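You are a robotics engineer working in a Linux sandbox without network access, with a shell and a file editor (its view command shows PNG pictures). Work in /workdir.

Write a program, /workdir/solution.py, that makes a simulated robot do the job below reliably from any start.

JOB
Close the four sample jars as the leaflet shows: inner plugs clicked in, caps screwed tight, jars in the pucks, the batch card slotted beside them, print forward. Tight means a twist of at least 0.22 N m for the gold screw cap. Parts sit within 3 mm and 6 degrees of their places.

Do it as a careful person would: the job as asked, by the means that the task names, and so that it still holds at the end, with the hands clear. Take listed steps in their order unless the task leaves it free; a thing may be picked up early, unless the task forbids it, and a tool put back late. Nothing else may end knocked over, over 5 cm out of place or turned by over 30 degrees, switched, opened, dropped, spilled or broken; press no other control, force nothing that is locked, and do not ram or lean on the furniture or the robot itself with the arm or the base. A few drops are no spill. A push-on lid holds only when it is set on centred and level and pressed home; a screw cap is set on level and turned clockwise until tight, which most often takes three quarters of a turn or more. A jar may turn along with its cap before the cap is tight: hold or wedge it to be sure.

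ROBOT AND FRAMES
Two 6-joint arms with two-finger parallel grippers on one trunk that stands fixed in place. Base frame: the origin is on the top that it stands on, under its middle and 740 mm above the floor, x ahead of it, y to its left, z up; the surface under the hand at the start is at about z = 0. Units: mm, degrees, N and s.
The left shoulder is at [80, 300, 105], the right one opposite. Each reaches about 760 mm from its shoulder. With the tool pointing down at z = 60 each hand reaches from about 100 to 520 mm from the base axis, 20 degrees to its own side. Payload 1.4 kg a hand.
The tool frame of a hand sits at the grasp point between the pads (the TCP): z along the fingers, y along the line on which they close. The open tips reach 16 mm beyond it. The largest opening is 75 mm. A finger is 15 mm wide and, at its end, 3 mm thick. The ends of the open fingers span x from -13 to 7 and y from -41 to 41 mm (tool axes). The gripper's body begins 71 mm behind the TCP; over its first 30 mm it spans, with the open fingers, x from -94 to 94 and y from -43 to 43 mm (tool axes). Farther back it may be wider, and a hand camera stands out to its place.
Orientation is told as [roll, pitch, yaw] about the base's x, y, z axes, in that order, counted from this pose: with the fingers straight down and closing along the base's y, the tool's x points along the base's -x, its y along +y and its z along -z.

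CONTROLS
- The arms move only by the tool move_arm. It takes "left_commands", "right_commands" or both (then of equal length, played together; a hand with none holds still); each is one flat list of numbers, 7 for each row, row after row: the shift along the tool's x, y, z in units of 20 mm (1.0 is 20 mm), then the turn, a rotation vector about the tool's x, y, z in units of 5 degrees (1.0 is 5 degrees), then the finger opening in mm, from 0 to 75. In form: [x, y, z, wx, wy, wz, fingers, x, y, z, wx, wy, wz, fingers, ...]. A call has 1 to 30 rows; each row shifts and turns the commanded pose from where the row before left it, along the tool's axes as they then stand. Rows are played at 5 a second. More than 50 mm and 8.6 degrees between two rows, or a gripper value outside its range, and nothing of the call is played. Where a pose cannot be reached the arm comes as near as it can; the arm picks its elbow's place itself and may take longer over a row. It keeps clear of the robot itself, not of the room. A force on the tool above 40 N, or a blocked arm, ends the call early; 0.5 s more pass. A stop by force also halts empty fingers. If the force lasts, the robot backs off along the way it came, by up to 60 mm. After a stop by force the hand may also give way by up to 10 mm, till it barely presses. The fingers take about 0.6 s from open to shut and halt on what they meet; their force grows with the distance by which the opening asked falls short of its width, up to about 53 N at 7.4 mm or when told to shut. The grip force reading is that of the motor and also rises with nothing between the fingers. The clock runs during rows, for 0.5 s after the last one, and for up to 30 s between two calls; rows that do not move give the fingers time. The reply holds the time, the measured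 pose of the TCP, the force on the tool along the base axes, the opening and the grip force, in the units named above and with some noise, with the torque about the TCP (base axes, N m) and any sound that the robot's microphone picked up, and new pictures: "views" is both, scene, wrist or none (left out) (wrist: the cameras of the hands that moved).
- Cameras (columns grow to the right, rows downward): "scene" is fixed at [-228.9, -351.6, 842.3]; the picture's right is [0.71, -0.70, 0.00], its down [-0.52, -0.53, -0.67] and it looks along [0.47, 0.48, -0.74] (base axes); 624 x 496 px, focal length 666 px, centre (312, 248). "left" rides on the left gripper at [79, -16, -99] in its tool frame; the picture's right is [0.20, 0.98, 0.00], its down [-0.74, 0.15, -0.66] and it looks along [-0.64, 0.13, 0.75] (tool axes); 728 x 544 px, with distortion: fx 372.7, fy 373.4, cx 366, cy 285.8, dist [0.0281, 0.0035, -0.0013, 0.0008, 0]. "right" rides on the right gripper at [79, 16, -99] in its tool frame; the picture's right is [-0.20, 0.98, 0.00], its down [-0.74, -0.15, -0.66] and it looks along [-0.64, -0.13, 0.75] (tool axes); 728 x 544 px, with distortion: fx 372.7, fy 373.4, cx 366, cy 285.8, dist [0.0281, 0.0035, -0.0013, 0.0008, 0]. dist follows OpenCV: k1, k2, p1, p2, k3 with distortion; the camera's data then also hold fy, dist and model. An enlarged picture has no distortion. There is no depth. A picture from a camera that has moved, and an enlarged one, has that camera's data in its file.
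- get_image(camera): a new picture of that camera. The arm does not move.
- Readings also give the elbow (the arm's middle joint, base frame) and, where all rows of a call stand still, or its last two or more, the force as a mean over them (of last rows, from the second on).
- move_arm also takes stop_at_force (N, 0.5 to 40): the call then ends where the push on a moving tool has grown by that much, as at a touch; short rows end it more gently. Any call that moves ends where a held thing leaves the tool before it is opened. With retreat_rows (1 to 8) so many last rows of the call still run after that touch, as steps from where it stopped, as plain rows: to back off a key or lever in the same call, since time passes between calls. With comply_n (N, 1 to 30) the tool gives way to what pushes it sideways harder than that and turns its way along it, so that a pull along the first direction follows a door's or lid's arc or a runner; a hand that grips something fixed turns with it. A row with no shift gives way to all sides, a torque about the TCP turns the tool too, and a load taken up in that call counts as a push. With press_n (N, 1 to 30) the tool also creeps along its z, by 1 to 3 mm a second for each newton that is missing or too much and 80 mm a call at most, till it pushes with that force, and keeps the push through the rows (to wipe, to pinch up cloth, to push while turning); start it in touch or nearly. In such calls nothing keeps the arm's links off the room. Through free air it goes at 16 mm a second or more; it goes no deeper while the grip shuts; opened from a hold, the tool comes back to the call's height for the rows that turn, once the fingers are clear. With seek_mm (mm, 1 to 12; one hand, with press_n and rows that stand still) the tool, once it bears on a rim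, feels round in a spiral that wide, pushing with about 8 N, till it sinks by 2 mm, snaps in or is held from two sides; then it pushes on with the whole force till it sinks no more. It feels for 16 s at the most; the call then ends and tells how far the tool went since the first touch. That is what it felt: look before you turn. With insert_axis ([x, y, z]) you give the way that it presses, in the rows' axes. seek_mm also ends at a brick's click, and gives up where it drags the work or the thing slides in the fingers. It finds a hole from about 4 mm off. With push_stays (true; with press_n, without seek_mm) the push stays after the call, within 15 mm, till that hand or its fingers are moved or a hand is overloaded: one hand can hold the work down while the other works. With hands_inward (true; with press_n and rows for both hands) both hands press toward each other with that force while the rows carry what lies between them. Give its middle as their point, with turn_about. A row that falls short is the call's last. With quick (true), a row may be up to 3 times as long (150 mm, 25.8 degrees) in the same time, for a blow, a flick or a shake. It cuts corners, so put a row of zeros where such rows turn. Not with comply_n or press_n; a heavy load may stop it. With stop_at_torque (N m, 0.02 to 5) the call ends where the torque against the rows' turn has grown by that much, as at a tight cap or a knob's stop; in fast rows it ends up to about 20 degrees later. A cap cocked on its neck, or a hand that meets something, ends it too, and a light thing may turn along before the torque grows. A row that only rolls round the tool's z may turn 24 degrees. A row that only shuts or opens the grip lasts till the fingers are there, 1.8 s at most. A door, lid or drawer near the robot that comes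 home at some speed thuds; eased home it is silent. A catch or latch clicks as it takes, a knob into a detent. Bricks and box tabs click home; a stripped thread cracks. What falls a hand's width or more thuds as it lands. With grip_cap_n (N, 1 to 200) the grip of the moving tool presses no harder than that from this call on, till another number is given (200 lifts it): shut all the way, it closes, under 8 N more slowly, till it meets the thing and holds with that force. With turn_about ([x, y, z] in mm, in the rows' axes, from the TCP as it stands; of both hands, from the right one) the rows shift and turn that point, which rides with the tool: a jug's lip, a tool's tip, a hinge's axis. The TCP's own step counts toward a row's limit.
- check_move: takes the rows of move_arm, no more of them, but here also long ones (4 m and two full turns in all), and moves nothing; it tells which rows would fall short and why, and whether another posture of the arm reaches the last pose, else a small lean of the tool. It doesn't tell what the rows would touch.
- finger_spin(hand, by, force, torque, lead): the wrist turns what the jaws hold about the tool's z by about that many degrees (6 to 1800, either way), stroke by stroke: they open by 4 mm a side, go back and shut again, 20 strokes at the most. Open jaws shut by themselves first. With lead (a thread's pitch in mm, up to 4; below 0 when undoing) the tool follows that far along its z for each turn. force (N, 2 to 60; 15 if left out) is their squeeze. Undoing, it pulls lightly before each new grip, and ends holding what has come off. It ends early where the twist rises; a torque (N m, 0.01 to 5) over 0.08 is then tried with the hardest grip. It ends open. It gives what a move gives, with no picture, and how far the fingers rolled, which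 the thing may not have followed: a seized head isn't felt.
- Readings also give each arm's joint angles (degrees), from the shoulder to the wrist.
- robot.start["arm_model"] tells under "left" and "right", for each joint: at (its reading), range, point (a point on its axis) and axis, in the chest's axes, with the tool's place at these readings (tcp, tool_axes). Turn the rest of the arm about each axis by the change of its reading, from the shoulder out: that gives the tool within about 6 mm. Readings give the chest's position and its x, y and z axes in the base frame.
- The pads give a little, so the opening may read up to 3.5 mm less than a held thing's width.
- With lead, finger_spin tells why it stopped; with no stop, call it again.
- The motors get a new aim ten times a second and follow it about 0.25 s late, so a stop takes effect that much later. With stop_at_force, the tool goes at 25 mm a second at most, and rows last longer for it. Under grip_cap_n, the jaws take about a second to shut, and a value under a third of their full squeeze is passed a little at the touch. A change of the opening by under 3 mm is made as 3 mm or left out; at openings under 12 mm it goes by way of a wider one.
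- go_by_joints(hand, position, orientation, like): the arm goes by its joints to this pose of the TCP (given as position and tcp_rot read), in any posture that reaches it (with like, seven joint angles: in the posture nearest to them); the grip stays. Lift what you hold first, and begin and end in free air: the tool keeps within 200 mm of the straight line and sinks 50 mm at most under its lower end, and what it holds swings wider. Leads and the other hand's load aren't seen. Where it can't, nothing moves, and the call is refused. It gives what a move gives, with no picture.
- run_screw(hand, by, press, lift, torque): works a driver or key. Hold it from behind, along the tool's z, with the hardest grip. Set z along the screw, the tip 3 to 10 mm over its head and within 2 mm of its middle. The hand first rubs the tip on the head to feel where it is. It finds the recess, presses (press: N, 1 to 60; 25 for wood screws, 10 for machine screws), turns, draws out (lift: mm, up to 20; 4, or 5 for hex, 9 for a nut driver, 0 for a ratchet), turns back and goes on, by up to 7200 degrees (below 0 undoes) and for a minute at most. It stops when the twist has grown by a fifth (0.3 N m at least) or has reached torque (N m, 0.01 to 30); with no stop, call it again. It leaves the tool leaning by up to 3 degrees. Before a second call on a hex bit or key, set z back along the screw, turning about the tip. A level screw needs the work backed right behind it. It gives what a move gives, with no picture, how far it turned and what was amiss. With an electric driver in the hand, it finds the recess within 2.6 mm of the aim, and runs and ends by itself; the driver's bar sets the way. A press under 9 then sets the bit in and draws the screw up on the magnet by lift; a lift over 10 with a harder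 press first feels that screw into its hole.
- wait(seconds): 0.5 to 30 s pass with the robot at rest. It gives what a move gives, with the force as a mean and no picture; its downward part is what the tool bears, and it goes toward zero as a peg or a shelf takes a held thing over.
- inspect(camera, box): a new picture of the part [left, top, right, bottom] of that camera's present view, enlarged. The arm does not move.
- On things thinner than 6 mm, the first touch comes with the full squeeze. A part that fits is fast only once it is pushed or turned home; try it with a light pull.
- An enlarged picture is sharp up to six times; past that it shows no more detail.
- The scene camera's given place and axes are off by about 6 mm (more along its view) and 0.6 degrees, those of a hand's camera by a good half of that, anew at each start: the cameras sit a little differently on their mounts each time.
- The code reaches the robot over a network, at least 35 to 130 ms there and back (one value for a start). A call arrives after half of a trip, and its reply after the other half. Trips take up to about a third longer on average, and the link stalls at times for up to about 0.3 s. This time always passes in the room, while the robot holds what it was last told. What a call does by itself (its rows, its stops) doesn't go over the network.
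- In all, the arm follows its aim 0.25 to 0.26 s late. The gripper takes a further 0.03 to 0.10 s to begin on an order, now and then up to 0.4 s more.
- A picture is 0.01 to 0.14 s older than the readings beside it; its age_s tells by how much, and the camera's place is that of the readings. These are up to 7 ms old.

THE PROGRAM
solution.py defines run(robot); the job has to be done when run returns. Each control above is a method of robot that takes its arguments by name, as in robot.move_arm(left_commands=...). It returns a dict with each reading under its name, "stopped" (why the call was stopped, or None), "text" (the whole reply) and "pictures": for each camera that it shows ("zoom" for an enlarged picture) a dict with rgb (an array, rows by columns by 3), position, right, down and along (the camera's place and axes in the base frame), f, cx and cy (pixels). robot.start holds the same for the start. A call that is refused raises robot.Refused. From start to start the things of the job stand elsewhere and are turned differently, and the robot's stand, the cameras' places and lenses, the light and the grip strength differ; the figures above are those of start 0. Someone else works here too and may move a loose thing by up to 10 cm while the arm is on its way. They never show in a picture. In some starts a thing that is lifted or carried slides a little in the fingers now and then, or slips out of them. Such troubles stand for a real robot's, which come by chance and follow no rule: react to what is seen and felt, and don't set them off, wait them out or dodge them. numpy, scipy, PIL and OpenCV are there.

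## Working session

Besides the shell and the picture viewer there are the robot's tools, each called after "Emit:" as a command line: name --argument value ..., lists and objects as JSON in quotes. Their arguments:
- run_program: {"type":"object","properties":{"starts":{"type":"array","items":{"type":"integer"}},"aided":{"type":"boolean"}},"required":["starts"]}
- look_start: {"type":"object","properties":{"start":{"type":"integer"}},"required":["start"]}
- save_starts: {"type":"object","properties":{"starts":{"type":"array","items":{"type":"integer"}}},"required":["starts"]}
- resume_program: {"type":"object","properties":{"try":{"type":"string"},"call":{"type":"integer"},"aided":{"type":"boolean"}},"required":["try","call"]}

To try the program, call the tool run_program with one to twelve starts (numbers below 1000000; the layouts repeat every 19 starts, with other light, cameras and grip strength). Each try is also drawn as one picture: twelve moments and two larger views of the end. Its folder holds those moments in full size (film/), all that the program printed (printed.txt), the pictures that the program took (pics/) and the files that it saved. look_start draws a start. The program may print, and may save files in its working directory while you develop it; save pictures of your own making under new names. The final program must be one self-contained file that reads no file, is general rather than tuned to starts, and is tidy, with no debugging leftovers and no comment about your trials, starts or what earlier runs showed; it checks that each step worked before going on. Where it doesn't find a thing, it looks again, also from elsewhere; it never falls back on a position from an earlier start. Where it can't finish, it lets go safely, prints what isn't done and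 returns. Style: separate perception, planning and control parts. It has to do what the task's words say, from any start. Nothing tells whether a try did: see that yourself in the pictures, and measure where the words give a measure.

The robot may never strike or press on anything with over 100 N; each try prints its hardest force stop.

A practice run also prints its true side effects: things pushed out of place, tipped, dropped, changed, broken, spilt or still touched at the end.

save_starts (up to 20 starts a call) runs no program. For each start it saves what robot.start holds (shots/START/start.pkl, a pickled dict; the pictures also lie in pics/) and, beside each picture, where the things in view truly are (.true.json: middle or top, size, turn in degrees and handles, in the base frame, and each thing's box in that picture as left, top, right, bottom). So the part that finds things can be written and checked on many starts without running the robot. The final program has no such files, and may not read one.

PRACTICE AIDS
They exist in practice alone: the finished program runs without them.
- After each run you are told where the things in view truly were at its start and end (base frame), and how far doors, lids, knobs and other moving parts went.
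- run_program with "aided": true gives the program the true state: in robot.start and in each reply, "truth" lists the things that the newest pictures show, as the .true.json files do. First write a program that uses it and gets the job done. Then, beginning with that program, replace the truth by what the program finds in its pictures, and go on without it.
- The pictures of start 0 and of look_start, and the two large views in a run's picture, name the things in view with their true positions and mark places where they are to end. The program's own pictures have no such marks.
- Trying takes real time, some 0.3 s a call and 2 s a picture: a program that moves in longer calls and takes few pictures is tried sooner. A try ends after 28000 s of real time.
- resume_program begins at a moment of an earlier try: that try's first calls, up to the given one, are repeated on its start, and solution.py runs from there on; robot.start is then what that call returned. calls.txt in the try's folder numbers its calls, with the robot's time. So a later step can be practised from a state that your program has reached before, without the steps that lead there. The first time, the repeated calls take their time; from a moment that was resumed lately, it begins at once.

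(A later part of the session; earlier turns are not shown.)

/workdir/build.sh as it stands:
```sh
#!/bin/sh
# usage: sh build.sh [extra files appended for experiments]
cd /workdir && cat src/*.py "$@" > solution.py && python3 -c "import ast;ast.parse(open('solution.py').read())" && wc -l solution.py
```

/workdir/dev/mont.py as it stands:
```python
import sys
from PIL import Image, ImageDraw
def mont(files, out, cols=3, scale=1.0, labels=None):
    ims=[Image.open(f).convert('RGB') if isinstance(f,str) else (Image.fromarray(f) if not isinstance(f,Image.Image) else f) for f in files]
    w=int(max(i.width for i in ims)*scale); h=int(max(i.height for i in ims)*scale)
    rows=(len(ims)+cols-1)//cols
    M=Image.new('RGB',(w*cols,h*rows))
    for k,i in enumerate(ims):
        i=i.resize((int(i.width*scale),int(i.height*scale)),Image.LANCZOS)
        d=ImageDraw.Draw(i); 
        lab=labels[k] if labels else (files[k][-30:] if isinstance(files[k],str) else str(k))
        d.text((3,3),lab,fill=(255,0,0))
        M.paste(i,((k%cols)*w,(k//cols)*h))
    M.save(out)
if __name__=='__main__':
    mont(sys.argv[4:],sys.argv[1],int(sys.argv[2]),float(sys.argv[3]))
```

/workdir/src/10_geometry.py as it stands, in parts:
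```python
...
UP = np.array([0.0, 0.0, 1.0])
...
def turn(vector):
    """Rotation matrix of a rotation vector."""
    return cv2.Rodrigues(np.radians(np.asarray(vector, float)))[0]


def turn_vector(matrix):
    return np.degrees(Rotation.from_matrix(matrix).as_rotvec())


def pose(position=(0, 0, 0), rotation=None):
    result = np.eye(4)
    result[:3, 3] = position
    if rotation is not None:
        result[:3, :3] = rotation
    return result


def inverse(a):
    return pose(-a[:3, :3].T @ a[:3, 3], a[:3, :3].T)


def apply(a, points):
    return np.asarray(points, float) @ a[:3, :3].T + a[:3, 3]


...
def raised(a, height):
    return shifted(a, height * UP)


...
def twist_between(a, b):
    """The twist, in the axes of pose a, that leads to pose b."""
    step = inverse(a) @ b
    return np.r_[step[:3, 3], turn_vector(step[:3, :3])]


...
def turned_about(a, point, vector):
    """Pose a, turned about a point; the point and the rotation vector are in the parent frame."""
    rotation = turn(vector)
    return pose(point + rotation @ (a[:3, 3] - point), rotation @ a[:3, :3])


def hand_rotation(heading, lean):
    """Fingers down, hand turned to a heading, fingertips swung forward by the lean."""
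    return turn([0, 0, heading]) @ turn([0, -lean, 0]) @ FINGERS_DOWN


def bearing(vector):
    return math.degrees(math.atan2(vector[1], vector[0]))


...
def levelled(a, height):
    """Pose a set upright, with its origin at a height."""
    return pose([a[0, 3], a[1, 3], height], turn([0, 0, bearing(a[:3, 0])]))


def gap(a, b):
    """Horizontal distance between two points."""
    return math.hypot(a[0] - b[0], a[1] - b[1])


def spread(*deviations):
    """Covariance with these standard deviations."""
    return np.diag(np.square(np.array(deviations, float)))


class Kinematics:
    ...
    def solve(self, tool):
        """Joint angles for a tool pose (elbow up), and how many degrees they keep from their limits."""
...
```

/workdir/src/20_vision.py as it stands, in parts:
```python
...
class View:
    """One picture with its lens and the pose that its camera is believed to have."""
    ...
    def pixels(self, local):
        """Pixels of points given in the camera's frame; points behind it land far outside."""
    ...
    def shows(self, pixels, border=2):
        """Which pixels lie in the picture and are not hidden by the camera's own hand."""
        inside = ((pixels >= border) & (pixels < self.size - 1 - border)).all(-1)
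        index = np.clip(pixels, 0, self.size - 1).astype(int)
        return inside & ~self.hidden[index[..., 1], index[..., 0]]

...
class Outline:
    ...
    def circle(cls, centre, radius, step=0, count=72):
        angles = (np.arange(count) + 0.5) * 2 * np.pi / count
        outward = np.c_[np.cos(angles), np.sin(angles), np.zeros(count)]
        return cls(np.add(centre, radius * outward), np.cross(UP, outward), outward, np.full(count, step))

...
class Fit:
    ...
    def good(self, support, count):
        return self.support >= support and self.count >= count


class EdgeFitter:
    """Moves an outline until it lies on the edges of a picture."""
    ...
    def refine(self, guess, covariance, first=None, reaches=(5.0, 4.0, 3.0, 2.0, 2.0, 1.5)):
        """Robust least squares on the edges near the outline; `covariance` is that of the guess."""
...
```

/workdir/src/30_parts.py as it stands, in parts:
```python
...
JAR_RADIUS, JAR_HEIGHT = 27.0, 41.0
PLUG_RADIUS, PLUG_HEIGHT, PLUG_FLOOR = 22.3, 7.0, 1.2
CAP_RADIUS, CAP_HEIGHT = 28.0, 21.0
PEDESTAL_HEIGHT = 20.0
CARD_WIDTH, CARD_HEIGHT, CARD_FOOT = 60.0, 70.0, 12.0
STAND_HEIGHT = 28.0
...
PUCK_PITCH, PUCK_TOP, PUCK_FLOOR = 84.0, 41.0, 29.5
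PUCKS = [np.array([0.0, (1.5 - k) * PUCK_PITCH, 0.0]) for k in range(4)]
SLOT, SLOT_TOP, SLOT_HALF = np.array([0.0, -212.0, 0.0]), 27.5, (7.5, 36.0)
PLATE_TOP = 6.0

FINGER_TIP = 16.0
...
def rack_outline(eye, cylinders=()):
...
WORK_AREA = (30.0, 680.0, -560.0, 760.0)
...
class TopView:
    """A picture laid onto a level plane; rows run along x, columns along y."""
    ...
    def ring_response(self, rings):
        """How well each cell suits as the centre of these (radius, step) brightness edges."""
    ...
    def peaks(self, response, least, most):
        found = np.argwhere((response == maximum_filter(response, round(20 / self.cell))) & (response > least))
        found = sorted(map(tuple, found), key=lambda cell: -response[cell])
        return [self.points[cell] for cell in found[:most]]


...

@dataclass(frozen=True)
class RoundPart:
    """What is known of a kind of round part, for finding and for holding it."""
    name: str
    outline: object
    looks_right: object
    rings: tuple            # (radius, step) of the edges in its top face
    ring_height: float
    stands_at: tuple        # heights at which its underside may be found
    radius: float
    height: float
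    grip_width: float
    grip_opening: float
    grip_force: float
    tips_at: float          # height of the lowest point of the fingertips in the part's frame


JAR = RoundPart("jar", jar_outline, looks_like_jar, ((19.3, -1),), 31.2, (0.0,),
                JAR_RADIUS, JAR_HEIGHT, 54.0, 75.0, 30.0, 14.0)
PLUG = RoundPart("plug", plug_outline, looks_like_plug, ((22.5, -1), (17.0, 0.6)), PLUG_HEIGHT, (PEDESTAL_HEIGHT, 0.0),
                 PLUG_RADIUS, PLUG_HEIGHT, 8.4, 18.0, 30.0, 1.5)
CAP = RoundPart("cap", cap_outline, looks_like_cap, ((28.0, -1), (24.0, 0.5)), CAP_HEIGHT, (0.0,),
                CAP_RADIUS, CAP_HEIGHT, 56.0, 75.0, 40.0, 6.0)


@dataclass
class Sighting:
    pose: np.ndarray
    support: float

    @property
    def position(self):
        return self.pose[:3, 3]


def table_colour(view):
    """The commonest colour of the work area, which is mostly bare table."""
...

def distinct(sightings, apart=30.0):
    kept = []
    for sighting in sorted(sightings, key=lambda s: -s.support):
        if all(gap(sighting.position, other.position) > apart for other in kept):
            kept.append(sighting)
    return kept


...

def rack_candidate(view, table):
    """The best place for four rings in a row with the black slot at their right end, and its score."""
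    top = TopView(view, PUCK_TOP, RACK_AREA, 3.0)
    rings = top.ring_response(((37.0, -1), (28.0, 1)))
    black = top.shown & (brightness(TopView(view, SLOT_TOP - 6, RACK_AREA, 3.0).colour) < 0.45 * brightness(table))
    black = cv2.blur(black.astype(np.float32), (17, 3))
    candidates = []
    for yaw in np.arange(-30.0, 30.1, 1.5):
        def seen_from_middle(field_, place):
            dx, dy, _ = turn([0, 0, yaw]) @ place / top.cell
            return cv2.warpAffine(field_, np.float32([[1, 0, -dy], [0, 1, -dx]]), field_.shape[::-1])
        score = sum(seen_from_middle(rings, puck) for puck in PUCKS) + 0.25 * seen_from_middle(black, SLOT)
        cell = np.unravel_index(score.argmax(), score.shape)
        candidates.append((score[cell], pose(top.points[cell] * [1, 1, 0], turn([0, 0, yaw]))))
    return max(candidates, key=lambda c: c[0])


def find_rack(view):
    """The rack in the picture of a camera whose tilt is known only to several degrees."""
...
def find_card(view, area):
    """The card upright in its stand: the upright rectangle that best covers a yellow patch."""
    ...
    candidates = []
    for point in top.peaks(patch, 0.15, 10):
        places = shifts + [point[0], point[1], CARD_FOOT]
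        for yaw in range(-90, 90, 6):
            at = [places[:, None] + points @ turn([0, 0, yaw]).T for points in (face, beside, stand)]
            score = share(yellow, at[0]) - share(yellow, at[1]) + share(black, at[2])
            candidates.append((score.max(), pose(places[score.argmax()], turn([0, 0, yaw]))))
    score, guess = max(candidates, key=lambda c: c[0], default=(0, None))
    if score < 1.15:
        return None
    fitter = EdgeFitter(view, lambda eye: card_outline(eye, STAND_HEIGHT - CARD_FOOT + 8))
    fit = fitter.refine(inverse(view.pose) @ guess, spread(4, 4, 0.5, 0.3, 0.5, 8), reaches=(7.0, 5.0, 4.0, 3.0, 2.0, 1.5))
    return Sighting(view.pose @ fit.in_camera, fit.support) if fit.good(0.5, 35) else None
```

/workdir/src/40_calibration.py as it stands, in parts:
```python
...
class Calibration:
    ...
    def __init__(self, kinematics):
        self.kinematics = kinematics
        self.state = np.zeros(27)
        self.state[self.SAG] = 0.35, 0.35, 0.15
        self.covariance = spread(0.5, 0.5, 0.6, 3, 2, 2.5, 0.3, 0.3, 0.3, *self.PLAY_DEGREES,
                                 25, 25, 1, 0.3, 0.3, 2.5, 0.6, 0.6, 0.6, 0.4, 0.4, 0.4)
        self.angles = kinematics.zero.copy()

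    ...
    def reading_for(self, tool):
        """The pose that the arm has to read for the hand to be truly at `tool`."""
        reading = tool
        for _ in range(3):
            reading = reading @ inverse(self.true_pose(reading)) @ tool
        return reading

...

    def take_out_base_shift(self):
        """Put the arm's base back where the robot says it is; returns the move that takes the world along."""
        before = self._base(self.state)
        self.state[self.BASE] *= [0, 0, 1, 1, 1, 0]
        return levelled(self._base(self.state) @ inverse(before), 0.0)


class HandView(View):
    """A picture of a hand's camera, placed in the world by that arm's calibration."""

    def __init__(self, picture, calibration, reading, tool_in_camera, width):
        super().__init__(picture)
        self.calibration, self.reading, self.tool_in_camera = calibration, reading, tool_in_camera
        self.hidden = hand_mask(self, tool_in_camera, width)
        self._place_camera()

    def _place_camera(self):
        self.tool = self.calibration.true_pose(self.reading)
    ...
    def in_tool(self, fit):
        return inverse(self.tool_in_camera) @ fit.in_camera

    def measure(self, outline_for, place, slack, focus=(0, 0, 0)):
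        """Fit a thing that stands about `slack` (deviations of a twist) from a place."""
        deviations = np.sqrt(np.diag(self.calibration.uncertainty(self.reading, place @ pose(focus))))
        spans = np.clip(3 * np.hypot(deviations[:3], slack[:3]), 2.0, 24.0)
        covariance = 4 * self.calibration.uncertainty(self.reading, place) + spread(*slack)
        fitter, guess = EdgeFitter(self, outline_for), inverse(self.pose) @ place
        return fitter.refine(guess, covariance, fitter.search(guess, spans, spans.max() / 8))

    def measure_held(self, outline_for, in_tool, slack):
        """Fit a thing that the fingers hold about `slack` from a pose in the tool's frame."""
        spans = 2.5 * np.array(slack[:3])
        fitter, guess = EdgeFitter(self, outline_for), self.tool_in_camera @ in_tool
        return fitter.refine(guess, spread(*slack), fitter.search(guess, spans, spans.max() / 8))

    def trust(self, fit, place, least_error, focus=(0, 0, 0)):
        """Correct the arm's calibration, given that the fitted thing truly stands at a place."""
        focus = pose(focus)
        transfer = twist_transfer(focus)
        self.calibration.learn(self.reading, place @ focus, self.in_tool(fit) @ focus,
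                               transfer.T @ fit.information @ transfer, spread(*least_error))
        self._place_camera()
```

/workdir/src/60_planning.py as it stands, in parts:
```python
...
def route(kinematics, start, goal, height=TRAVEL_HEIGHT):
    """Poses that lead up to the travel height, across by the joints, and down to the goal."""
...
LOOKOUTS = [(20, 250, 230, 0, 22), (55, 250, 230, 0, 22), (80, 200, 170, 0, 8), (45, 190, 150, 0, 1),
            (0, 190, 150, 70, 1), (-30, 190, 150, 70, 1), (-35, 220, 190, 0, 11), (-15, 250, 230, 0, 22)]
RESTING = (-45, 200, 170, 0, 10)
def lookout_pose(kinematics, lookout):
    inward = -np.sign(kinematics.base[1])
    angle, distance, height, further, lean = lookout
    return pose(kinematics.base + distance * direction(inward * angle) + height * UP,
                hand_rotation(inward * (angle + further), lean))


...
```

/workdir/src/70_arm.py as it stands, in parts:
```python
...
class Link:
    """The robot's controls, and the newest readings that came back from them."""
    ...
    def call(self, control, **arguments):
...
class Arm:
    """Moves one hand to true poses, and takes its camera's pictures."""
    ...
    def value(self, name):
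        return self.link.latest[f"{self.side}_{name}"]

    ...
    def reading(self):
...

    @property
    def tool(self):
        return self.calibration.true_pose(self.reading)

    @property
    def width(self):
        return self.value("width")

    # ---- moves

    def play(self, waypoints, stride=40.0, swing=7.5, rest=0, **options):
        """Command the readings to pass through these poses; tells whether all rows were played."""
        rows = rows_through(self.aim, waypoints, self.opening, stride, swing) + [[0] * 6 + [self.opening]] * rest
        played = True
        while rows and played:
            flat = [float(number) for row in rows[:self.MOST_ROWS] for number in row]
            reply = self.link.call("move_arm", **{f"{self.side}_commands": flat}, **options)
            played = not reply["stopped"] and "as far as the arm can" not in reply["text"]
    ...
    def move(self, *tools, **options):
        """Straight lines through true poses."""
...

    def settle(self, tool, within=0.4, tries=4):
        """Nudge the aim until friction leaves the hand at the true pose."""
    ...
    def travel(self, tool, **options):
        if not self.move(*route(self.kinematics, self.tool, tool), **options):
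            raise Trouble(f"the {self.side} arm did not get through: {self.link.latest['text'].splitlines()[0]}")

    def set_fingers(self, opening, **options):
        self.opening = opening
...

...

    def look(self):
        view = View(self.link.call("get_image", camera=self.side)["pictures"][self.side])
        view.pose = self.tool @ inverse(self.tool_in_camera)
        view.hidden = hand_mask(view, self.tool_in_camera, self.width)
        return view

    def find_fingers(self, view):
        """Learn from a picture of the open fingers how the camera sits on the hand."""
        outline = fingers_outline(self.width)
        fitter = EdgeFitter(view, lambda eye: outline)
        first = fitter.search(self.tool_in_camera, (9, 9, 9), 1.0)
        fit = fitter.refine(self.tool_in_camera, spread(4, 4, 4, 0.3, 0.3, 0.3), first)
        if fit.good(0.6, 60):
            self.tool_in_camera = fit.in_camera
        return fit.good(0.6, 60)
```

```bash
cd /workdir && python3 - <<'E'
p='src/40_calibration.py'; s=open(p).read()
s=s[:s.index("\n    def take_out_base_shift")]+s[s.index("\n\nclass HandView"):]
s=s.replace("25, 25, 1, 0.3, 0.3, 2.5,","25, 25, 2.5, 0.3, 0.3, 2.5,")
open(p,'w').write(s)

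p='src/30_parts.py'; s=open(p).read()
s=s.replace('''class Sighting:
    pose: np.ndarray
    support: float
''','''class Thing:
    """A loose part: its kind, where it stands, and how well it was seen there (0 to 1)."""
    kind: object
    pose: np.ndarray
    quality: float
''').replace("@dataclass\nclass Thing","@dataclass(eq=False)\nclass Thing")
old=s[s.index("def distinct("):s.index("def rack_candidate")]
s=s.replace(old,'''def distinct(things, apart=35.0):
    """Of things seen at one place, the best seen."""
    kept = []
    for thing in sorted(things, key=lambda t: -t.quality):
        if all(gap(thing.position, other.position) > apart for other in kept):
            kept.append(thing)
    return kept


def sighting_quality(view, fit):
    """Near things seen steeply from above are the best known; 0 for those too far off to trust."""
    way = view.pose[:3, 3] - (view.pose @ fit.in_camera)[:3, 3]
    distance = np.linalg.norm(way)
    return fit.support * (1 - distance / 1500) if distance < 520 and way[2] > 0.5 * distance else 0.0


def area_around(point, half):
    return (max(WORK_AREA[0], point[0] - half), min(WORK_AREA[1], point[0] + half),
            max(WORK_AREA[2], point[1] - half), min(WORK_AREA[3], point[1] + half))


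def find_round_parts(view, kind, area, height, most=12):
    """All upright parts of a kind that stand at a height in an area of the picture."""
    table, things = table_colour(view), []
    top = TopView(view, height + kind.ring_height, area)
    for point in top.peaks(top.ring_response(kind.rings), 0.17, most):
        guess = inverse(view.pose) @ pose([point[0], point[1], height])
        fit = EdgeFitter(view, kind.outline).refine(guess, spread(3, 3, 1.0, 0.4, 0.4, 0.01), reaches=(4.0, 3.0, 2.0, 1.5))
        found = view.pose @ fit.in_camera
        if fit.good(kind.least_support, 45) and sighting_quality(view, fit) and kind.looks_right(view, found, table):
            things.append(Thing(kind, levelled(found, height), sighting_quality(view, fit)))
    return distinct(things)


''')
old=s[s.index("@dataclass(frozen=True)\nclass RoundPart"):s.index("@dataclass(eq=False)")]
s=s.replace(old,'''@dataclass(frozen=True)
class Kind:
    """What is known of a kind of part, for finding and for holding it."""
    name: str
    radius: float
    height: float
    stands_at: float        # height of its underside where it is laid out
    grip_width: float
    grip_opening: float
    grip_force: float
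    tips_at: float          # height of the fingertips over its underside
    outline: object = None
    looks_right: object = None
    rings: tuple = ()       # (radius, step) of the edges in its top face
    ring_height: float = 0.0
    least_support: float = 0.6


JAR = Kind("jar", JAR_RADIUS, JAR_HEIGHT, 0.0, 54.0, 75.0, 30.0, 14.5,
           jar_outline, looks_like_jar, ((19.3, -1),), 31.2, 0.65)
PLUG = Kind("plug", PLUG_RADIUS, PLUG_HEIGHT, PEDESTAL_HEIGHT, 8.4, 18.0, 30.0, 1.8,
            plug_outline, looks_like_plug, ((22.5, -1), (17.0, 0.6)), PLUG_HEIGHT, 0.8)
CAP = Kind("cap", CAP_RADIUS, CAP_HEIGHT, 0.0, 56.0, 75.0, 40.0, 5.0,
           cap_outline, looks_like_cap, ((28.0, -1), (24.0, 0.5)), CAP_HEIGHT, 0.6)
CARD = Kind("card", 44.0, CARD_HEIGHT, CARD_FOOT, 2.0, 30.0, 25.0, 45.0)


''')
s=s.replace('''    return Sighting(view.pose @ fit.in_camera, fit.support) if fit.good(0.5, 35) else None''','''    if not fit.good(0.8, 60) or not sighting_quality(view, fit):
        return []
    found = levelled(view.pose @ fit.in_camera, CARD_FOOT)
    toward = (view.pose[:3, 3] - found[:3, 3]) * [1, 1, 0]
    frontal = abs(toward @ found[:3, 0]) / np.linalg.norm(view.pose[:3, 3] - found[:3, 3])
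    return [Thing(CARD, found, sighting_quality(view, fit))] if frontal > 0.25 else []''').replace('''    if score < 1.15:
        return None''','''    if score < 1.15:
        return []''')
open(p,'w').write(s)

p='src/70_arm.py'; s=open(p).read()
old=s[s.index("    def look(self):"):s.index("    def find_fingers")]
s=s.replace(old,'''    def look(self):
        picture = self.link.call("get_image", camera=self.side)["pictures"][self.side]
        return HandView(picture, self.calibration, self.reading, self.tool_in_camera, self.width)

''')
s=s.replace('''    # ---- moves
''','''    def margin(self, tool):
        """Degrees that the joints keep from their limits with the hand at a true pose."""
        return self.kinematics.solve(self.calibration.reading_for(tool))[1]

    # ---- moves
''')
s=s.replace('''        if not self.move(*route(self.kinematics, self.tool, tool), **options):''','''        if not self.play(route(self.kinematics, self.aim, self.calibration.reading_for(tool)), **options):''')
open(p,'w').write(s)
E
cat > src/50_scene.py <<'E'


# ------------------------------------------------------------ what is where

class Scene:
    """The rack, what has been put into it, and the loose things around it."""

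    def __init__(self):
        self.rack = None
        self.things = []
        self.stacks = [[] for _ in PUCKS]

    def of_kind(self, kind):
        return [thing for thing in self.things if thing.kind is kind]

    def puck(self, index, height):
        return self.rack @ pose(PUCKS[index] + height * UP)

    def acquire(self, view):
        """Search the whole picture for the rack; its first sighting fixes the world's frame."""
        fit = find_rack(view)
        if fit and self.rack is None:
            seen = view.pose @ fit.in_camera
            upright = turn_vector(levelled(seen, 0.0)[:3, :3] @ seen[:3, :3].T)
            self.rack = levelled(turned_about(seen, view.tool[:3, 3], upright), 0.0)
        if fit:
            view.trust(fit, self.rack, RACK_ERROR)
        return fit is not None

    def locate(self, view, in_the_way=()):
        """Correct an arm's calibration by the part of the rack that its camera sees."""
        cylinders = [(x, y, CAP_RADIUS + 1, PUCK_FLOOR + 1, STACK_TOP) for (x, y, _), stack in zip(PUCKS, self.stacks) if stack]
        for thing in [*self.things, *in_the_way]:
            x, y, z = apply(inverse(self.rack), thing.position)
            cylinders.append((x, y, thing.kind.radius + 3, z - 2, z + thing.kind.height + 2))
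        middle = apply(inverse(self.rack), view.tool[:3, 3])
        focus = min(PUCKS + [SLOT], key=lambda place: gap(place, middle)) + PUCK_TOP * UP
        fit = view.measure(lambda eye: rack_outline(eye, cylinders), self.rack, (0.5, 0.5, 0.5, 0.2, 0.2, 0.2), focus)
        if fit.good(0.65, 90):
            view.trust(fit, self.rack, RACK_ERROR, focus)
        return fit.good(0.65, 90)

    def on_rack(self, point):
        x, y, _ = apply(inverse(self.rack), point)
        return abs(x) < RACK_HALF_WIDTH and RACK_ENDS[0] < y < RACK_ENDS[1]

    def take_in(self, view, kinds=(JAR, PLUG, CAP, CARD)):
        """Note the loose things of these kinds that a picture shows, and return them."""
        area, seen = area_around(view.pose[:3, 3], 450.0), []
        for kind in kinds:
            seen += find_card(view, area) if kind is CARD else find_round_parts(view, kind, area, kind.stands_at)
        seen = distinct(thing for thing in seen if not self.on_rack(thing.position))
        self.things = distinct(self.things + seen)
        return seen

    def forget(self, place):
        self.things = [thing for thing in self.things if gap(thing.position, place) > 35.0]

    def obstacles(self, but=None):
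        """Upright cylinders (x, y, radius, top) around everything, except what stands at one place."""
        cylinders = []
        for thing in self.things:
            if thing.kind is CARD:
                cylinders += [(*apply(thing.pose, [0, y, 0])[:2], 6.0, CARD_FOOT + CARD_HEIGHT) for y in range(-27, 28, 9)]
                cylinders += [(*apply(thing.pose, [0, y, 0])[:2], 26.0, STAND_HEIGHT) for y in (-24, 0, 24)]
            elif but is None or gap(thing.position, but) > 20.0:
                cylinders.append((*thing.position[:2], thing.kind.radius, thing.position[2] + thing.kind.height))
                cylinders += [(*thing.position[:2], 45.0, PEDESTAL_HEIGHT)] * bool(thing.position[2] > 10.0)
        for index, stack in enumerate(self.stacks):
            centre = self.puck(index, 0.0)[:2, 3]
            if but is None or gap(centre, but) > 20.0:
                cylinders += [(*centre, 44.0, PUCK_TOP)] + [(*centre, CAP_RADIUS, STACK_TOP)] * bool(stack)
        cylinders += [(*apply(self.rack, SLOT + [0, y, 0])[:2], 12.0, SLOT_TOP) for y in range(-28, 29, 14)]
        return np.array(cylinders)
E
python3 - <<'E'
p='/workdir/src/30_parts.py'; s=open(p).read()
s=s.replace("PLATE_TOP = 6.0\n","PLATE_TOP, RACK_HALF_WIDTH, RACK_ENDS = 6.0, 46.0, (-272.0, 200.0)\nSTACK_TOP = 77.0\n")
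open(p,'w').write(s)
p='/workdir/src/50_scene.py'; s=open(p).read()
s=s.replace("class Scene:","""# What a fit cannot tell of a thing's pose. A loose thing may stand anywhere, but stands upright.
RACK_ERROR = (0.15, 0.15, 0.25, 0.1, 0.1, 0.05)
STANDING_ERROR = (1e3, 1e3, 0.6, 0.8, 0.8, 1e3)


class Scene:""")
open(p,'w').write(s)
E
cat >> src/60_planning.py <<'E'


def grip_in_part(kind, lean):
    """The tool's pose in the frame of an upright round part, with the part's axis through the pads."""
    rotation = hand_rotation(0.0, lean)
    lowest = min((rotation @ [x, 0, FINGER_TIP])[2] for x in (5.0, -9.0))
    return pose([-(rotation @ [-2.0, 0, 13.0])[0], 0.0, kind.tips_at - lowest], rotation)


def hand_points(opening):
    """Points on the outside of the fingers, the gripper's body and its camera, in the tool's frame."""
    fingers = []
    for z in np.linspace(FINGER_TIP, -72, 12):
        back, front, thickness = (np.interp(-z, [-16, 12, 42, 72], values)
                                  for values in ([7, 7, 8, 8], [-13, -31, -52, -60], [3.5, 7.5, 23, 30]))
        for x, y in ((back, thickness), ((back + front) / 2, thickness / 2), (front, 2.0)):
            fingers += [(x, side * (opening / 2 + y), z) for side in (-1, 1)]
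    body = [(a, b, -71) for a in range(-94, 95, 47) for b in (-43, -21, 0, 21, 43)]
    return np.array(fingers + body + [(b, a, z) for a, b, z in body])


def clearance(points, cylinders):
    """The least distance of points from upright cylinders (x, y, radius, top)."""
    beside = np.linalg.norm(points[:, None, :2] - cylinders[:, :2], axis=2) - cylinders[:, 2]
    return np.maximum(beside, points[:, None, 2] - cylinders[:, 3]).min()


def hand_poses(arm, scene, kind, part, grip, hover, sweep=(0.0,)):
    """Ways to have the hand at an upright round part, as (merit, the part's pose turned to suit), best first."""
    ways, obstacles, points = [], scene.obstacles(but=part[:3, 3]), hand_points(kind.grip_opening)
    outward = bearing(part[:3, 3] - arm.kinematics.base)
    for further in range(-90, 91, 15):
        turned = [pose(part[:3, 3], turn([0, 0, outward + further + angle])) for angle in sweep]
        margin = min(arm.margin(raised(each, height) @ grip) for each in turned for height in (0.0, hover))
        if margin > 2.5:
            room = min(clearance(apply(each @ grip, points), obstacles) for each in turned)
            ways.append((min(room, 10.0) + 0.5 * min(margin, 8.0) - 0.03 * abs(further), turned[0]))
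    return sorted(ways, key=lambda way: -way[0])
E
cat > dev/debug.py <<'E'


# ---- dev only
import pickle, time as _time
np.set_printoptions(precision=2, suppress=True, linewidth=200)
_out = open("dev.txt", "w")
def say(*a):
    print(*a, file=_out); _out.flush()
def state(arm, tag=""):
    L = arm.link.latest; T = arm.tool
    say(f"[{L['t']:.1f}] {tag} {arm.side[0]} tool", T[:3, 3].round(1), "miss", twist_between(arm.aim, arm.reading).round(1), "F", arm.value("force"), L.get(arm.side + "_mean force", ""), "T", arm.value("ft_torque"), "w", arm.width, arm.value("finger_force"), "|", extra(L))
def extra(L):
    keep = [l for l in L["text"].splitlines() if not l.startswith(("t:", "left_", "right_", "chest", "truth"))]
    return " / ".join(keep)[:400]
_n = [0]
def overlay(view, outlines, tag):
    im = cv2.resize(view.rgb, None, fx=2, fy=2, interpolation=cv2.INTER_CUBIC)
    for outline_for, in_camera in outlines:
        o = outline_for(inverse(in_camera)[:3, 3]); pix = view.pixels(apply(in_camera, o.points))
        for u, v in (pix[view.shows(pix)] + .5) * 2 - .5:
            cv2.circle(im, (int(u * 16), int(v * 16)), 10, (255, 0, 0), -1, cv2.LINE_AA, 4)
    _n[0] += 1; cv2.imwrite(f"o{_n[0]:03d}_{tag}.jpg", im[..., ::-1])
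def truth(link, name=None):
    T = link.robot.get_image(camera="scene").get("truth", [])
    return [(t["name"][-4:], t["centre"], t["foot_top_z"], t["yaw"], t["tilt"]) for t in T if t["name"].split()[-1] in ("jar", "plug", "cap", "card") and t["centre"][0] > 360 and t["centre"][2] > 30]
E
cat > dev/x_common.py <<'E'


def setup(robot, both=True):
    link = Link(robot); scene = Scene()
    arms = [Arm(link, s) for s in ("left", "right")]
    for arm in arms:
        arm.find_fingers(View(robot.start["pictures"][arm.side]))
    arms[1].travel(lookout_pose(arms[1].kinematics, RESTING))
    for arm in arms[:1 + both]:
        order = LOOKOUTS[:2] if arm.side == "left" else LOOKOUTS[1::-1]
        for lk in order:
            arm.travel(lookout_pose(arm.kinematics, lk), rest=1); v = arm.look()
            if scene.acquire(v): break
        for lk in LOOKOUTS[:7]:
            arm.travel(lookout_pose(arm.kinematics, lk), rest=1); v = arm.look(); scene.locate(v); scene.take_in(v)
        arm.travel(lookout_pose(arm.kinematics, RESTING))
    say("rack", scene.rack[:2, 3], [(t.kind.name, t.position[:2].round(), round(t.quality, 2)) for t in scene.things])
    return link, scene, arms

def aim_at(arm, scene, thing, tag):
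    v = arm.look(); kind = thing.kind
    scene.locate(v)
    fit = v.measure(kind.outline, thing.pose, (3, 3, 0.3, 0.2, 0.2, 0.01))
    seen = v.pose @ fit.in_camera
    v.trust(fit, levelled(seen, thing.position[2]), STANDING_ERROR)
    new = levelled(v.pose @ fit.in_camera, thing.position[2])
    say(" aim", tag, round(fit.support, 2), fit.count, "seen", seen[:3, 3], "tilt", seen[:2, 2] * 57.3, "new", new[:2, 3], "z after", (v.pose @ fit.in_camera)[2, 3].round(2))
    overlay(v, [(kind.outline, fit.in_camera)], tag)
    thing.pose = new

def pick(arm, scene, thing, lean):
    kind = thing.kind; grip = grip_in_part(kind, lean)
    part = hand_poses(arm, scene, kind, thing.pose, grip, 60)[0][1]
    at = lambda h: raised(pose(thing.position, part[:3, :3]), h) @ grip
    arm.opening = kind.grip_opening
    arm.travel(at(80), rest=1); aim_at(arm, scene, thing, kind.name + "_far")
    clear = kind.height - kind.tips_at + 6
    arm.move(at(clear), stride=20); arm.settle(at(clear)); aim_at(arm, scene, thing, kind.name + "_near")
    arm.settle(at(clear)); state(arm, "hover")
    ok = arm.move(at(0), stop_at_force=10); state(arm, f"down {ok}")
    arm.settle(at(0)); say("  off", twist_between(at(0), arm.tool))
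    arm.set_fingers(0, grip_cap_n=kind.grip_force); state(arm, "shut")
    held = inverse(arm.tool) @ pose(thing.position, part[:3, :3])
    arm.move(at(40), stride=12, rest=1); state(arm, "lifted")
    scene.forget(thing.position)
    return check_held(arm, scene, kind, held, "held")[0]

def check_held(arm, scene, kind, held, tag):
    v = arm.look()
    fit = v.measure_held(kind.outline, held, (2, 1, 2, 2, 3, 0.01))
    new = v.in_tool(fit)
    ok = scene.locate(v, [Thing(kind, v.tool @ new, 1)])
    say(" held", tag, round(fit.support, 2), fit.count, twist_between(held, new), "rack", ok)
    overlay(v, [(kind.outline, fit.in_camera), (rack_outline, inverse(v.pose) @ scene.rack)], kind.name + "_" + tag)
    return new, v

def bring(arm, scene, kind, held, target, hover, sweep=(0,)):
    part = hand_poses(arm, scene, kind, target, inverse(held), hover + 20, sweep)[0][1]
    arm.travel(raised(part, hover) @ inverse(held), stride=30)
    for k in range(2):
        arm.settle(raised(part, hover) @ inverse(held))
        held, v = check_held(arm, scene, kind, held, f"hover{k}")
        say("  off", twist_between(raised(part, hover), arm.tool @ held))
    arm.settle(raised(part, hover) @ inverse(held)); state(arm, "hover")
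    return part, held

def where(arm, held, part, tag):
    state(arm, tag); say("    part off", twist_between(part, arm.tool @ held))
E
cat > dev/x1.py <<'E'


def run(robot):
    link, scene, (L, R) = setup(robot, False)
    near = lambda kind: min(scene.of_kind(kind), key=lambda t: abs(gap(t.position, L.kinematics.base) - 260))
    idx = 1
    held = pick(L, scene, near(JAR), 12)
    part, held = bring(L, scene, JAR, held, scene.puck(idx, PUCK_FLOOR), 17)
    L.move(raised(part, -4) @ inverse(held), stop_at_force=8); where(L, held, part, "jar down")
    L.play([], rest=3); where(L, held, part, "rest")
    L.set_fingers(75); L.move(raised(L.tool, 45), stride=15, rest=1); scene.stacks[idx].append(JAR)
    say(truth(link))
    held = pick(L, scene, near(PLUG), 12)
    part, held = bring(L, scene, PLUG, held, scene.puck(idx, PUCK_FLOOR + 41 - 5.7), 12)
    L.move(raised(part, -4) @ inverse(held), stop_at_force=6); where(L, held, part, "plug down")
    say(truth(link))
    for f in (8, 15, 22, 30):
        down = L.reading[:3, :3].T @ L.reading[:3, :3] @ L.tool[:3, :3].T @ -UP
        L.play([], rest=8, press_n=f, insert_axis=[float(x) for x in down]); where(L, held, part, f"press {f}")
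        say(truth(link))
    check_held(L, scene, PLUG, held, "pressed")
    L.set_fingers(18); L.move(raised(L.tool, 45), stride=15, rest=1); state(L, "up")
    v = L.look(); scene.locate(v); fit = v.measure(plug_outline, part, (1, 1, 2, 3, 3, .01)); overlay(v, [(plug_outline, fit.in_camera)], "plug_in")
    say("plug in", fit.support, twist_between(part, v.pose @ fit.in_camera)); say(truth(link))
E
sh build.sh dev/debug.py dev/x_common.py dev/x1.py
```

```text
1226 solution.py
```

Emit:
run_program --starts '[14]' --aided true

```text
start 14: the program ran to its end; ended at 113 s after 103 calls; force stops 0; side effects: sj jar1 is still touched; picture: runs/008_start14/film.png
truly, at the start (base frame, mm): sample jar middle [234.0, 332.0, 21.0], turned 86.0 degrees; sample jar middle [292.0, 241.0, 21.0], turned 4.0 degrees; sample jar middle [178.0, 173.0, 21.0], turned -93.0 degrees; sample jar middle [316.0, 138.0, 21.0], turned -163.0 degrees; batch card middle [514.0, -51.0, 47.0], turned -92.0 degrees; white inner plug middle [268.0, 521.0, 24.0], turned -112.0 degrees; gold screw cap middle [222.0, 88.0, 11.0], turned -110.0 degrees; white inner plug middle [244.0, 460.0, 24.0], turned -112.0 degrees; gold screw cap middle [116.0, 77.0, 11.0], turned -99.0 degrees; white inner plug middle [329.0, 496.0, 24.0], turned -112.0 degrees; gold screw cap middle [352.0, -3.0, 11.0], turned 85.0 degrees; white inner plug middle [305.0, 435.0, 24.0], turned -112.0 degrees; gold screw cap middle [216.0, -100.0, 11.0], turned 150.0 degrees; plug board middle [286.0, 478.0, 10.0], turned -112.0 degrees; card stand middle [514.0, -51.0, 14.0], turned -92.0 degrees
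truly, at the end (base frame, mm): sample jar middle [234.0, 332.0, 21.0], turned 86.0 degrees; sample jar middle [421.0, 332.0, 51.0], turned 68.0 degrees; sample jar middle [178.0, 173.0, 21.0], turned -93.0 degrees; sample jar middle [316.0, 138.0, 21.0], turned -163.0 degrees; batch card middle [514.0, -51.0, 47.0], turned -92.0 degrees; gold screw cap middle [222.0, 88.0, 11.0], turned -110.0 degrees; white inner plug middle [246.0, 460.0, 24.0], turned -112.0 degrees; gold screw cap middle [116.0, 77.0, 11.0], turned -99.0 degrees; white inner plug middle [330.0, 496.0, 24.0], turned -112.0 degrees; gold screw cap middle [352.0, -3.0, 11.0], turned 85.0 degrees; white inner plug middle [305.0, 435.0, 24.0], turned -112.0 degrees; gold screw cap middle [216.0, -100.0, 11.0], turned 150.0 degrees; plug board middle [287.0, 478.0, 10.0], turned -112.0 degrees; leaflet middle [642.0, 298.0, 133.0], turned -94.0 degrees; card stand middle [514.0, -51.0, 14.0], turned -92.0 degrees
```

```bash
cd /workdir && d=$(ls -d runs/* | tail -1); echo $d; cat $d/dev.txt; ls $d
```

```text
runs/008_start14
rack [423.89 288.01] [('cap', array([115.,  81.]), np.float64(0.81)), ('plug', array([251., 462.]), np.float64(0.81)), ('plug', array([277., 523.]), np.float64(0.8)), ('plug', array([312., 435.]), np.float64(0.8)), ('plug', array([338., 496.]), np.float64(0.79)), ('cap', array([221.,  90.]), np.float64(0.79)), ('jar', array([295., 242.]), np.float64(0.75)), ('jar', array([179., 177.]), np.float64(0.74)), ('jar', array([316., 138.]), np.float64(0.74)), ('card', array([510., -54.]), np.float64(0.65)), ('cap', array([349.,  -3.]), np.float64(0.62)), ('cap', array([211., -98.]), np.float64(0.61))]
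 aim jar_far 0.91 122 seen [294.86 241.65   0.72] tilt [ 0.12 -0.07] new [294.91 241.64] z after 0.58
 aim jar_near 0.95 126 seen [294.94 241.71   0.4 ] tilt [ 0.09 -0.12] new [294.97 241.7 ] z after 0.34
[42.5] hover l tool [290.6 242.6  64.2] miss [-1.2 -0.1 -0.5 -0.  -0.3  0. ] F [0.4, 0.2, 0.3]  T [0.0, -0.02, 0.04] w 75.0 0.1 | left joints allow a turn about the tool's z of: [120.0, -120.0]
[44.4] down True l tool [289.3 243.2  32.5] miss [ 0.9  0.1 -1.5  0.  -0.  -0.1] F [0.3, -0.3, 0.3]  T [0.03, 0.03, -0.03] w 75.0 0.1 | left joints allow a turn about the tool's z of: [120.0, -120.0]
  off [-0.   -0.19  0.32 -0.05 -0.12  0.01]
[47.6] shut l tool [291.2 242.4  31.2] miss [ 0.8 -0.4 -0.4 -0.   0.2  0.2] F [0.3, 0.1, 0.0] [-0.13, 0.14, 0.16] T [-0.01, -0.03, -0.01] w 52.6 28.5 | left joints allow a turn about the tool's z of: [120.0, -120.0]
[49.2] lifted l tool [288.  243.5  68.6] miss [ 3.  -0.   2.1  0.   0.7  0.3] F [-0.1, 0.2, -2.2]  T [-0.02, -0.01, 0.01] w 52.6 29.0 | left joints allow a turn about the tool's z of: [120.0, -120.0]
 held held 0.92 120 [-0.06 -0.37  0.19  0.15  0.15 -0.  ] rack True
 held hover0 0.82 107 [ 0.18 -0.06 -0.16 -0.24 -0.03 -0.  ] rack True
  off [ 0.22 -1.39 -1.81 -0.48  0.16 -0.46]
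 held hover1 0.81 105 [-0.02 -0.    0.   -0.01  0.   -0.  ] rack True
  off [ 0.29  0.77  0.99 -0.02  0.13  0.2 ]
[63.6] hover l tool [422.5 326.4  77. ] miss [ 1.4  1.4  1.9 -0.3  0.2 -0.1] F [0.7, -0.2, -0.7]  T [0.0, 0.0, 0.03] w 52.6 28.2 | left joints allow a turn about the tool's z of: [170.0, -70.0]
[65.1] jar down l tool [421.3 327.6  60.7] miss [-0.8  1.1 -4.  -0.  -0.1 -0.1] F [1.7, -0.7, 4.9]  T [0.02, 0.18, 0.0] w 52.6 29.1 | left joints allow a turn about the tool's z of: [170.0, -70.0]
    part off [-0.02  1.03  0.06 -0.01 -0.09  0.12]
[66.3] rest l tool [421.4 326.8  60.9] miss [-0.3  0.4 -4.3  0.  -0.2  0.1] F [0.6, 0.1, 2.8] [1.04, 0.18, 2.93] T [-0.02, 0.15, 0.0] w 52.6 29.2 | left joints allow a turn about the tool's z of: [170.0, -70.0]
    part off [-0.59  0.4   0.26 -0.01 -0.19 -0.08]
[(' jar', [419.0, 333.0, 51.0], [30.0, 71.0], 68.0, 0), ('card', [514.0, -51.0, 47.0], [12.0, 82.0], -92.0, 0)]
 aim plug_far 0.96 134 seen [251.32 461.64  20.34] tilt [ 0.01 -0.21] new [251.37 461.64] z after 20.25
 aim plug_near 0.87 90 seen [251.72 460.79  20.57] tilt [-0.14 -0.62] new [251.54 460.6 ] z after 20.31
[77.9] hover l tool [248.3 456.1  50. ] miss [ 0.2  0.6 -0.3 -0.   0.1  0.2] F [0.7, -0.3, -0.3]  T [0.03, 0.0, 0.0] w 17.7 0.1 | left joints allow a turn about the tool's z of: [140.0, -110.0]
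[78.9] down True l tool [248.9 456.8  44.2] miss [-1.3  0.1 -5.6  0.  -0.3  0.2] F [0.7, 0.0, 4.0]  T [-0.03, 0.11, -0.03] w 17.7 0.3 | left joints allow a turn about the tool's z of: [140.0, -110.0]
  off [-1.63  0.48 -3.82  0.05 -0.41 -0.22]
[83.4] shut l tool [249.4 459.4  42.5] miss [ -8.2   1.6 -22.5  -0.2  -1.9   0.3] F [-3.0, -1.4, 19.6] [-2.69, -2.02, 20.39] T [-0.14, 0.12, 0.01] w 0.6 5.5 | left joints allow a turn about the tool's z of: [140.0, -110.0]
[85.2] lifted l tool [247.8 456.5  76.9] miss [ 1.2  0.7  1.4 -0.4  0.1 -0.1] F [0.4, 0.2, -0.9]  T [0.01, 0.02, 0.03] w 0.0 0.1 | left joints allow a turn about the tool's z of: [140.0, -110.0]
 held held 0.31 28 [ 5.19  2.37  5.26  2.49 -1.11 -0.01] rack False
 held hover0 0.21 13 [ 2.71 -5.1   6.37 -3.21  5.34 -0.04] rack True
  off [ 2.81 -4.12  5.42 -3.23  5.5  -0.08]
 held hover1 0.2 19 [-8.21 -0.78 -1.45 -1.91 -2.13  0.02] rack True
  off [-7.93  0.31 -0.59 -1.62 -2.32  0.03]
[98.9] hover l tool [421.2 334.3  86.7] miss [ 0.9  0.1  0.2 -0.   0.1 -0.2] F [0.4, -0.5, 0.8]  T [0.0, 0.02, -0.02] w 0.0 0.1 | left joints allow a turn about the tool's z of: [120.0, -120.0]
[100.4] plug down l tool [422.2 334.   80.3] miss [0. 0. 0. 0. 0. 0.] F [0.9, 0.4, 1.1]  T [0.01, 0.02, -0.02] w 0.0 0.1 | left joints allow a turn about the tool's z of: [120.0, -120.0] / stopped in row 1 (left hand): the force on the tool changed by as much as was asked; the commanded pose now lies on the row's line, as far along as the tool got
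    part off [-0.13 -0.12  3.47  0.09 -0.26 -0.04]
[(' jar', [419.0, 333.0, 51.0], [30.0, 71.0], 68.0, 0), ('card', [514.0, -51.0, 47.0], [12.0, 82.0], -92.0, 0)]
[102.6] press 8 l tool [422.7 334.2  78.2] miss [0. 0. 0. 0. 0. 0.] F [0.5, -0.2, 8.7] [0.57, -0.04, 6.77] T [-0.06, 0.08, 0.02] w 0.0 0.1 | left joints allow a turn about the tool's z of: [120.0, -120.0]
    part off [ 0.52  0.01  1.37  0.06 -1.06 -0.04]
[(' jar', [419.0, 333.0, 51.0], [30.0, 71.0], 68.0, 0), ('card', [514.0, -51.0, 47.0], [12.0, 82.0], -92.0, 0)]
[104.8] press 15 l tool [422.6 334.2  77.7] miss [0. 0. 0. 0. 0. 0.] F [-0.2, -0.3, 13.8] [-0.11, -0.1, 13.69] T [-0.04, 0.12, 0.03] w 0.0 0.1 | left joints allow a turn about the tool's z of: [120.0, -120.0]
    part off [ 0.54  0.03  0.86  0.14 -1.75 -0.02]
[(' jar', [419.0, 333.0, 51.0], [30.0, 71.0], 68.0, 0), ('card', [514.0, -51.0, 47.0], [12.0, 82.0], -92.0, 0)]
[107.1] press 22 l tool [421.9 334.4  76.8] miss [0. 0. 0. 0. 0. 0.] F [-3.7, 0.0, 19.9] [-2.84, -0.58, 19.33] T [-0.09, 0.16, 0.01] w 0.0 0.0 | left joints allow a turn about the tool's z of: [120.0, -120.0]
    part off [ 0.18  0.26  0.06  0.09 -3.05 -0.03]
[(' jar', [420.0, 333.0, 51.0], [30.0, 71.0], 68.0, 0), ('card', [514.0, -51.0, 47.0], [12.0, 82.0], -92.0, 0)]
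[109.3] press 30 l tool [421.5 334.6  72.5] miss [0. 0. 0. 0. 0. 0.] F [-5.8, -1.6, 28.2] [-6.25, -1.03, 26.4] T [-0.12, 0.2, -0.02] w 0.0 0.1 | left joints allow a turn about the tool's z of: [120.0, -120.0]
    part off [-0.06  0.48 -4.22  0.06 -3.85 -0.03]
[(' jar', [420.0, 333.0, 51.0], [30.0, 71.0], 68.0, 0), ('card', [514.0, -51.0, 47.0], [12.0, 82.0], -92.0, 0)]
 held pressed 0.25 19 [ 3.19 -3.55  1.43 -2.35  5.45  0.01] rack True
[112.3] up l tool [424.  334.5  82.8] miss [12.7 -3.7 37.1  0.2  2.5  0.1] F [-4.4, 0.1, 4.8]  T [-0.04, -0.01, 0.01] w 17.7 0.0 | left joints allow a turn about the tool's z of: [120.0, -120.0]
plug in 0.2054794520547945 [ 2.02 -2.54  5.52  1.72 -1.83 -0.  ]
[(' jar', [421.0, 332.0, 51.0], [30.0, 71.0], 68.0, 0), ('card', [514.0, -51.0, 47.0], [12.0, 82.0], -92.0, 0)]
calls.txt
dev.txt
film
film.png
o001_jar_far.jpg
o002_jar_near.jpg
o003_jar_held.jpg
o004_jar_hover0.jpg
o005_jar_hover1.jpg
o006_plug_far.jpg
o007_plug_near.jpg
o008_plug_held.jpg
o009_plug_hover0.jpg
o010_plug_hover1.jpg
o011_plug_pressed.jpg
o012_plug_in.jpg
pics
printed.txt
solution.py
```

```bash
cd /workdir && d=runs/008_start14; python3 - <<'E'
import sys; sys.path.insert(0,'dev')
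from mont import mont
from PIL import Image
import glob
d='runs/008_start14/'
f=sorted(glob.glob(d+'o0*.jpg'))
mont([Image.open(f[i]).crop((350,50,1150,750)) for i in (1,4,5,6,7,10)],'v/a.png',3,.62)
E
grep -n "" runs/008_start14/calls.txt | sed -n 68,80p | cut -c1-200
```

```text
68:68 80.4 s move_arm
69:69 81.1 s move_arm
70:70 81.9 s move_arm
71:71 83.4 s move_arm
72:72 85.2 s move_arm
73:73 85.2 s get_image
74:74 89.3 s move_arm
75:75 90.1 s move_arm
76:76 90.8 s move_arm
77:77 91.6 s move_arm
78:78 92.4 s move_arm
79:79 92.4 s get_image
80:80 93.3 s move_arm
```

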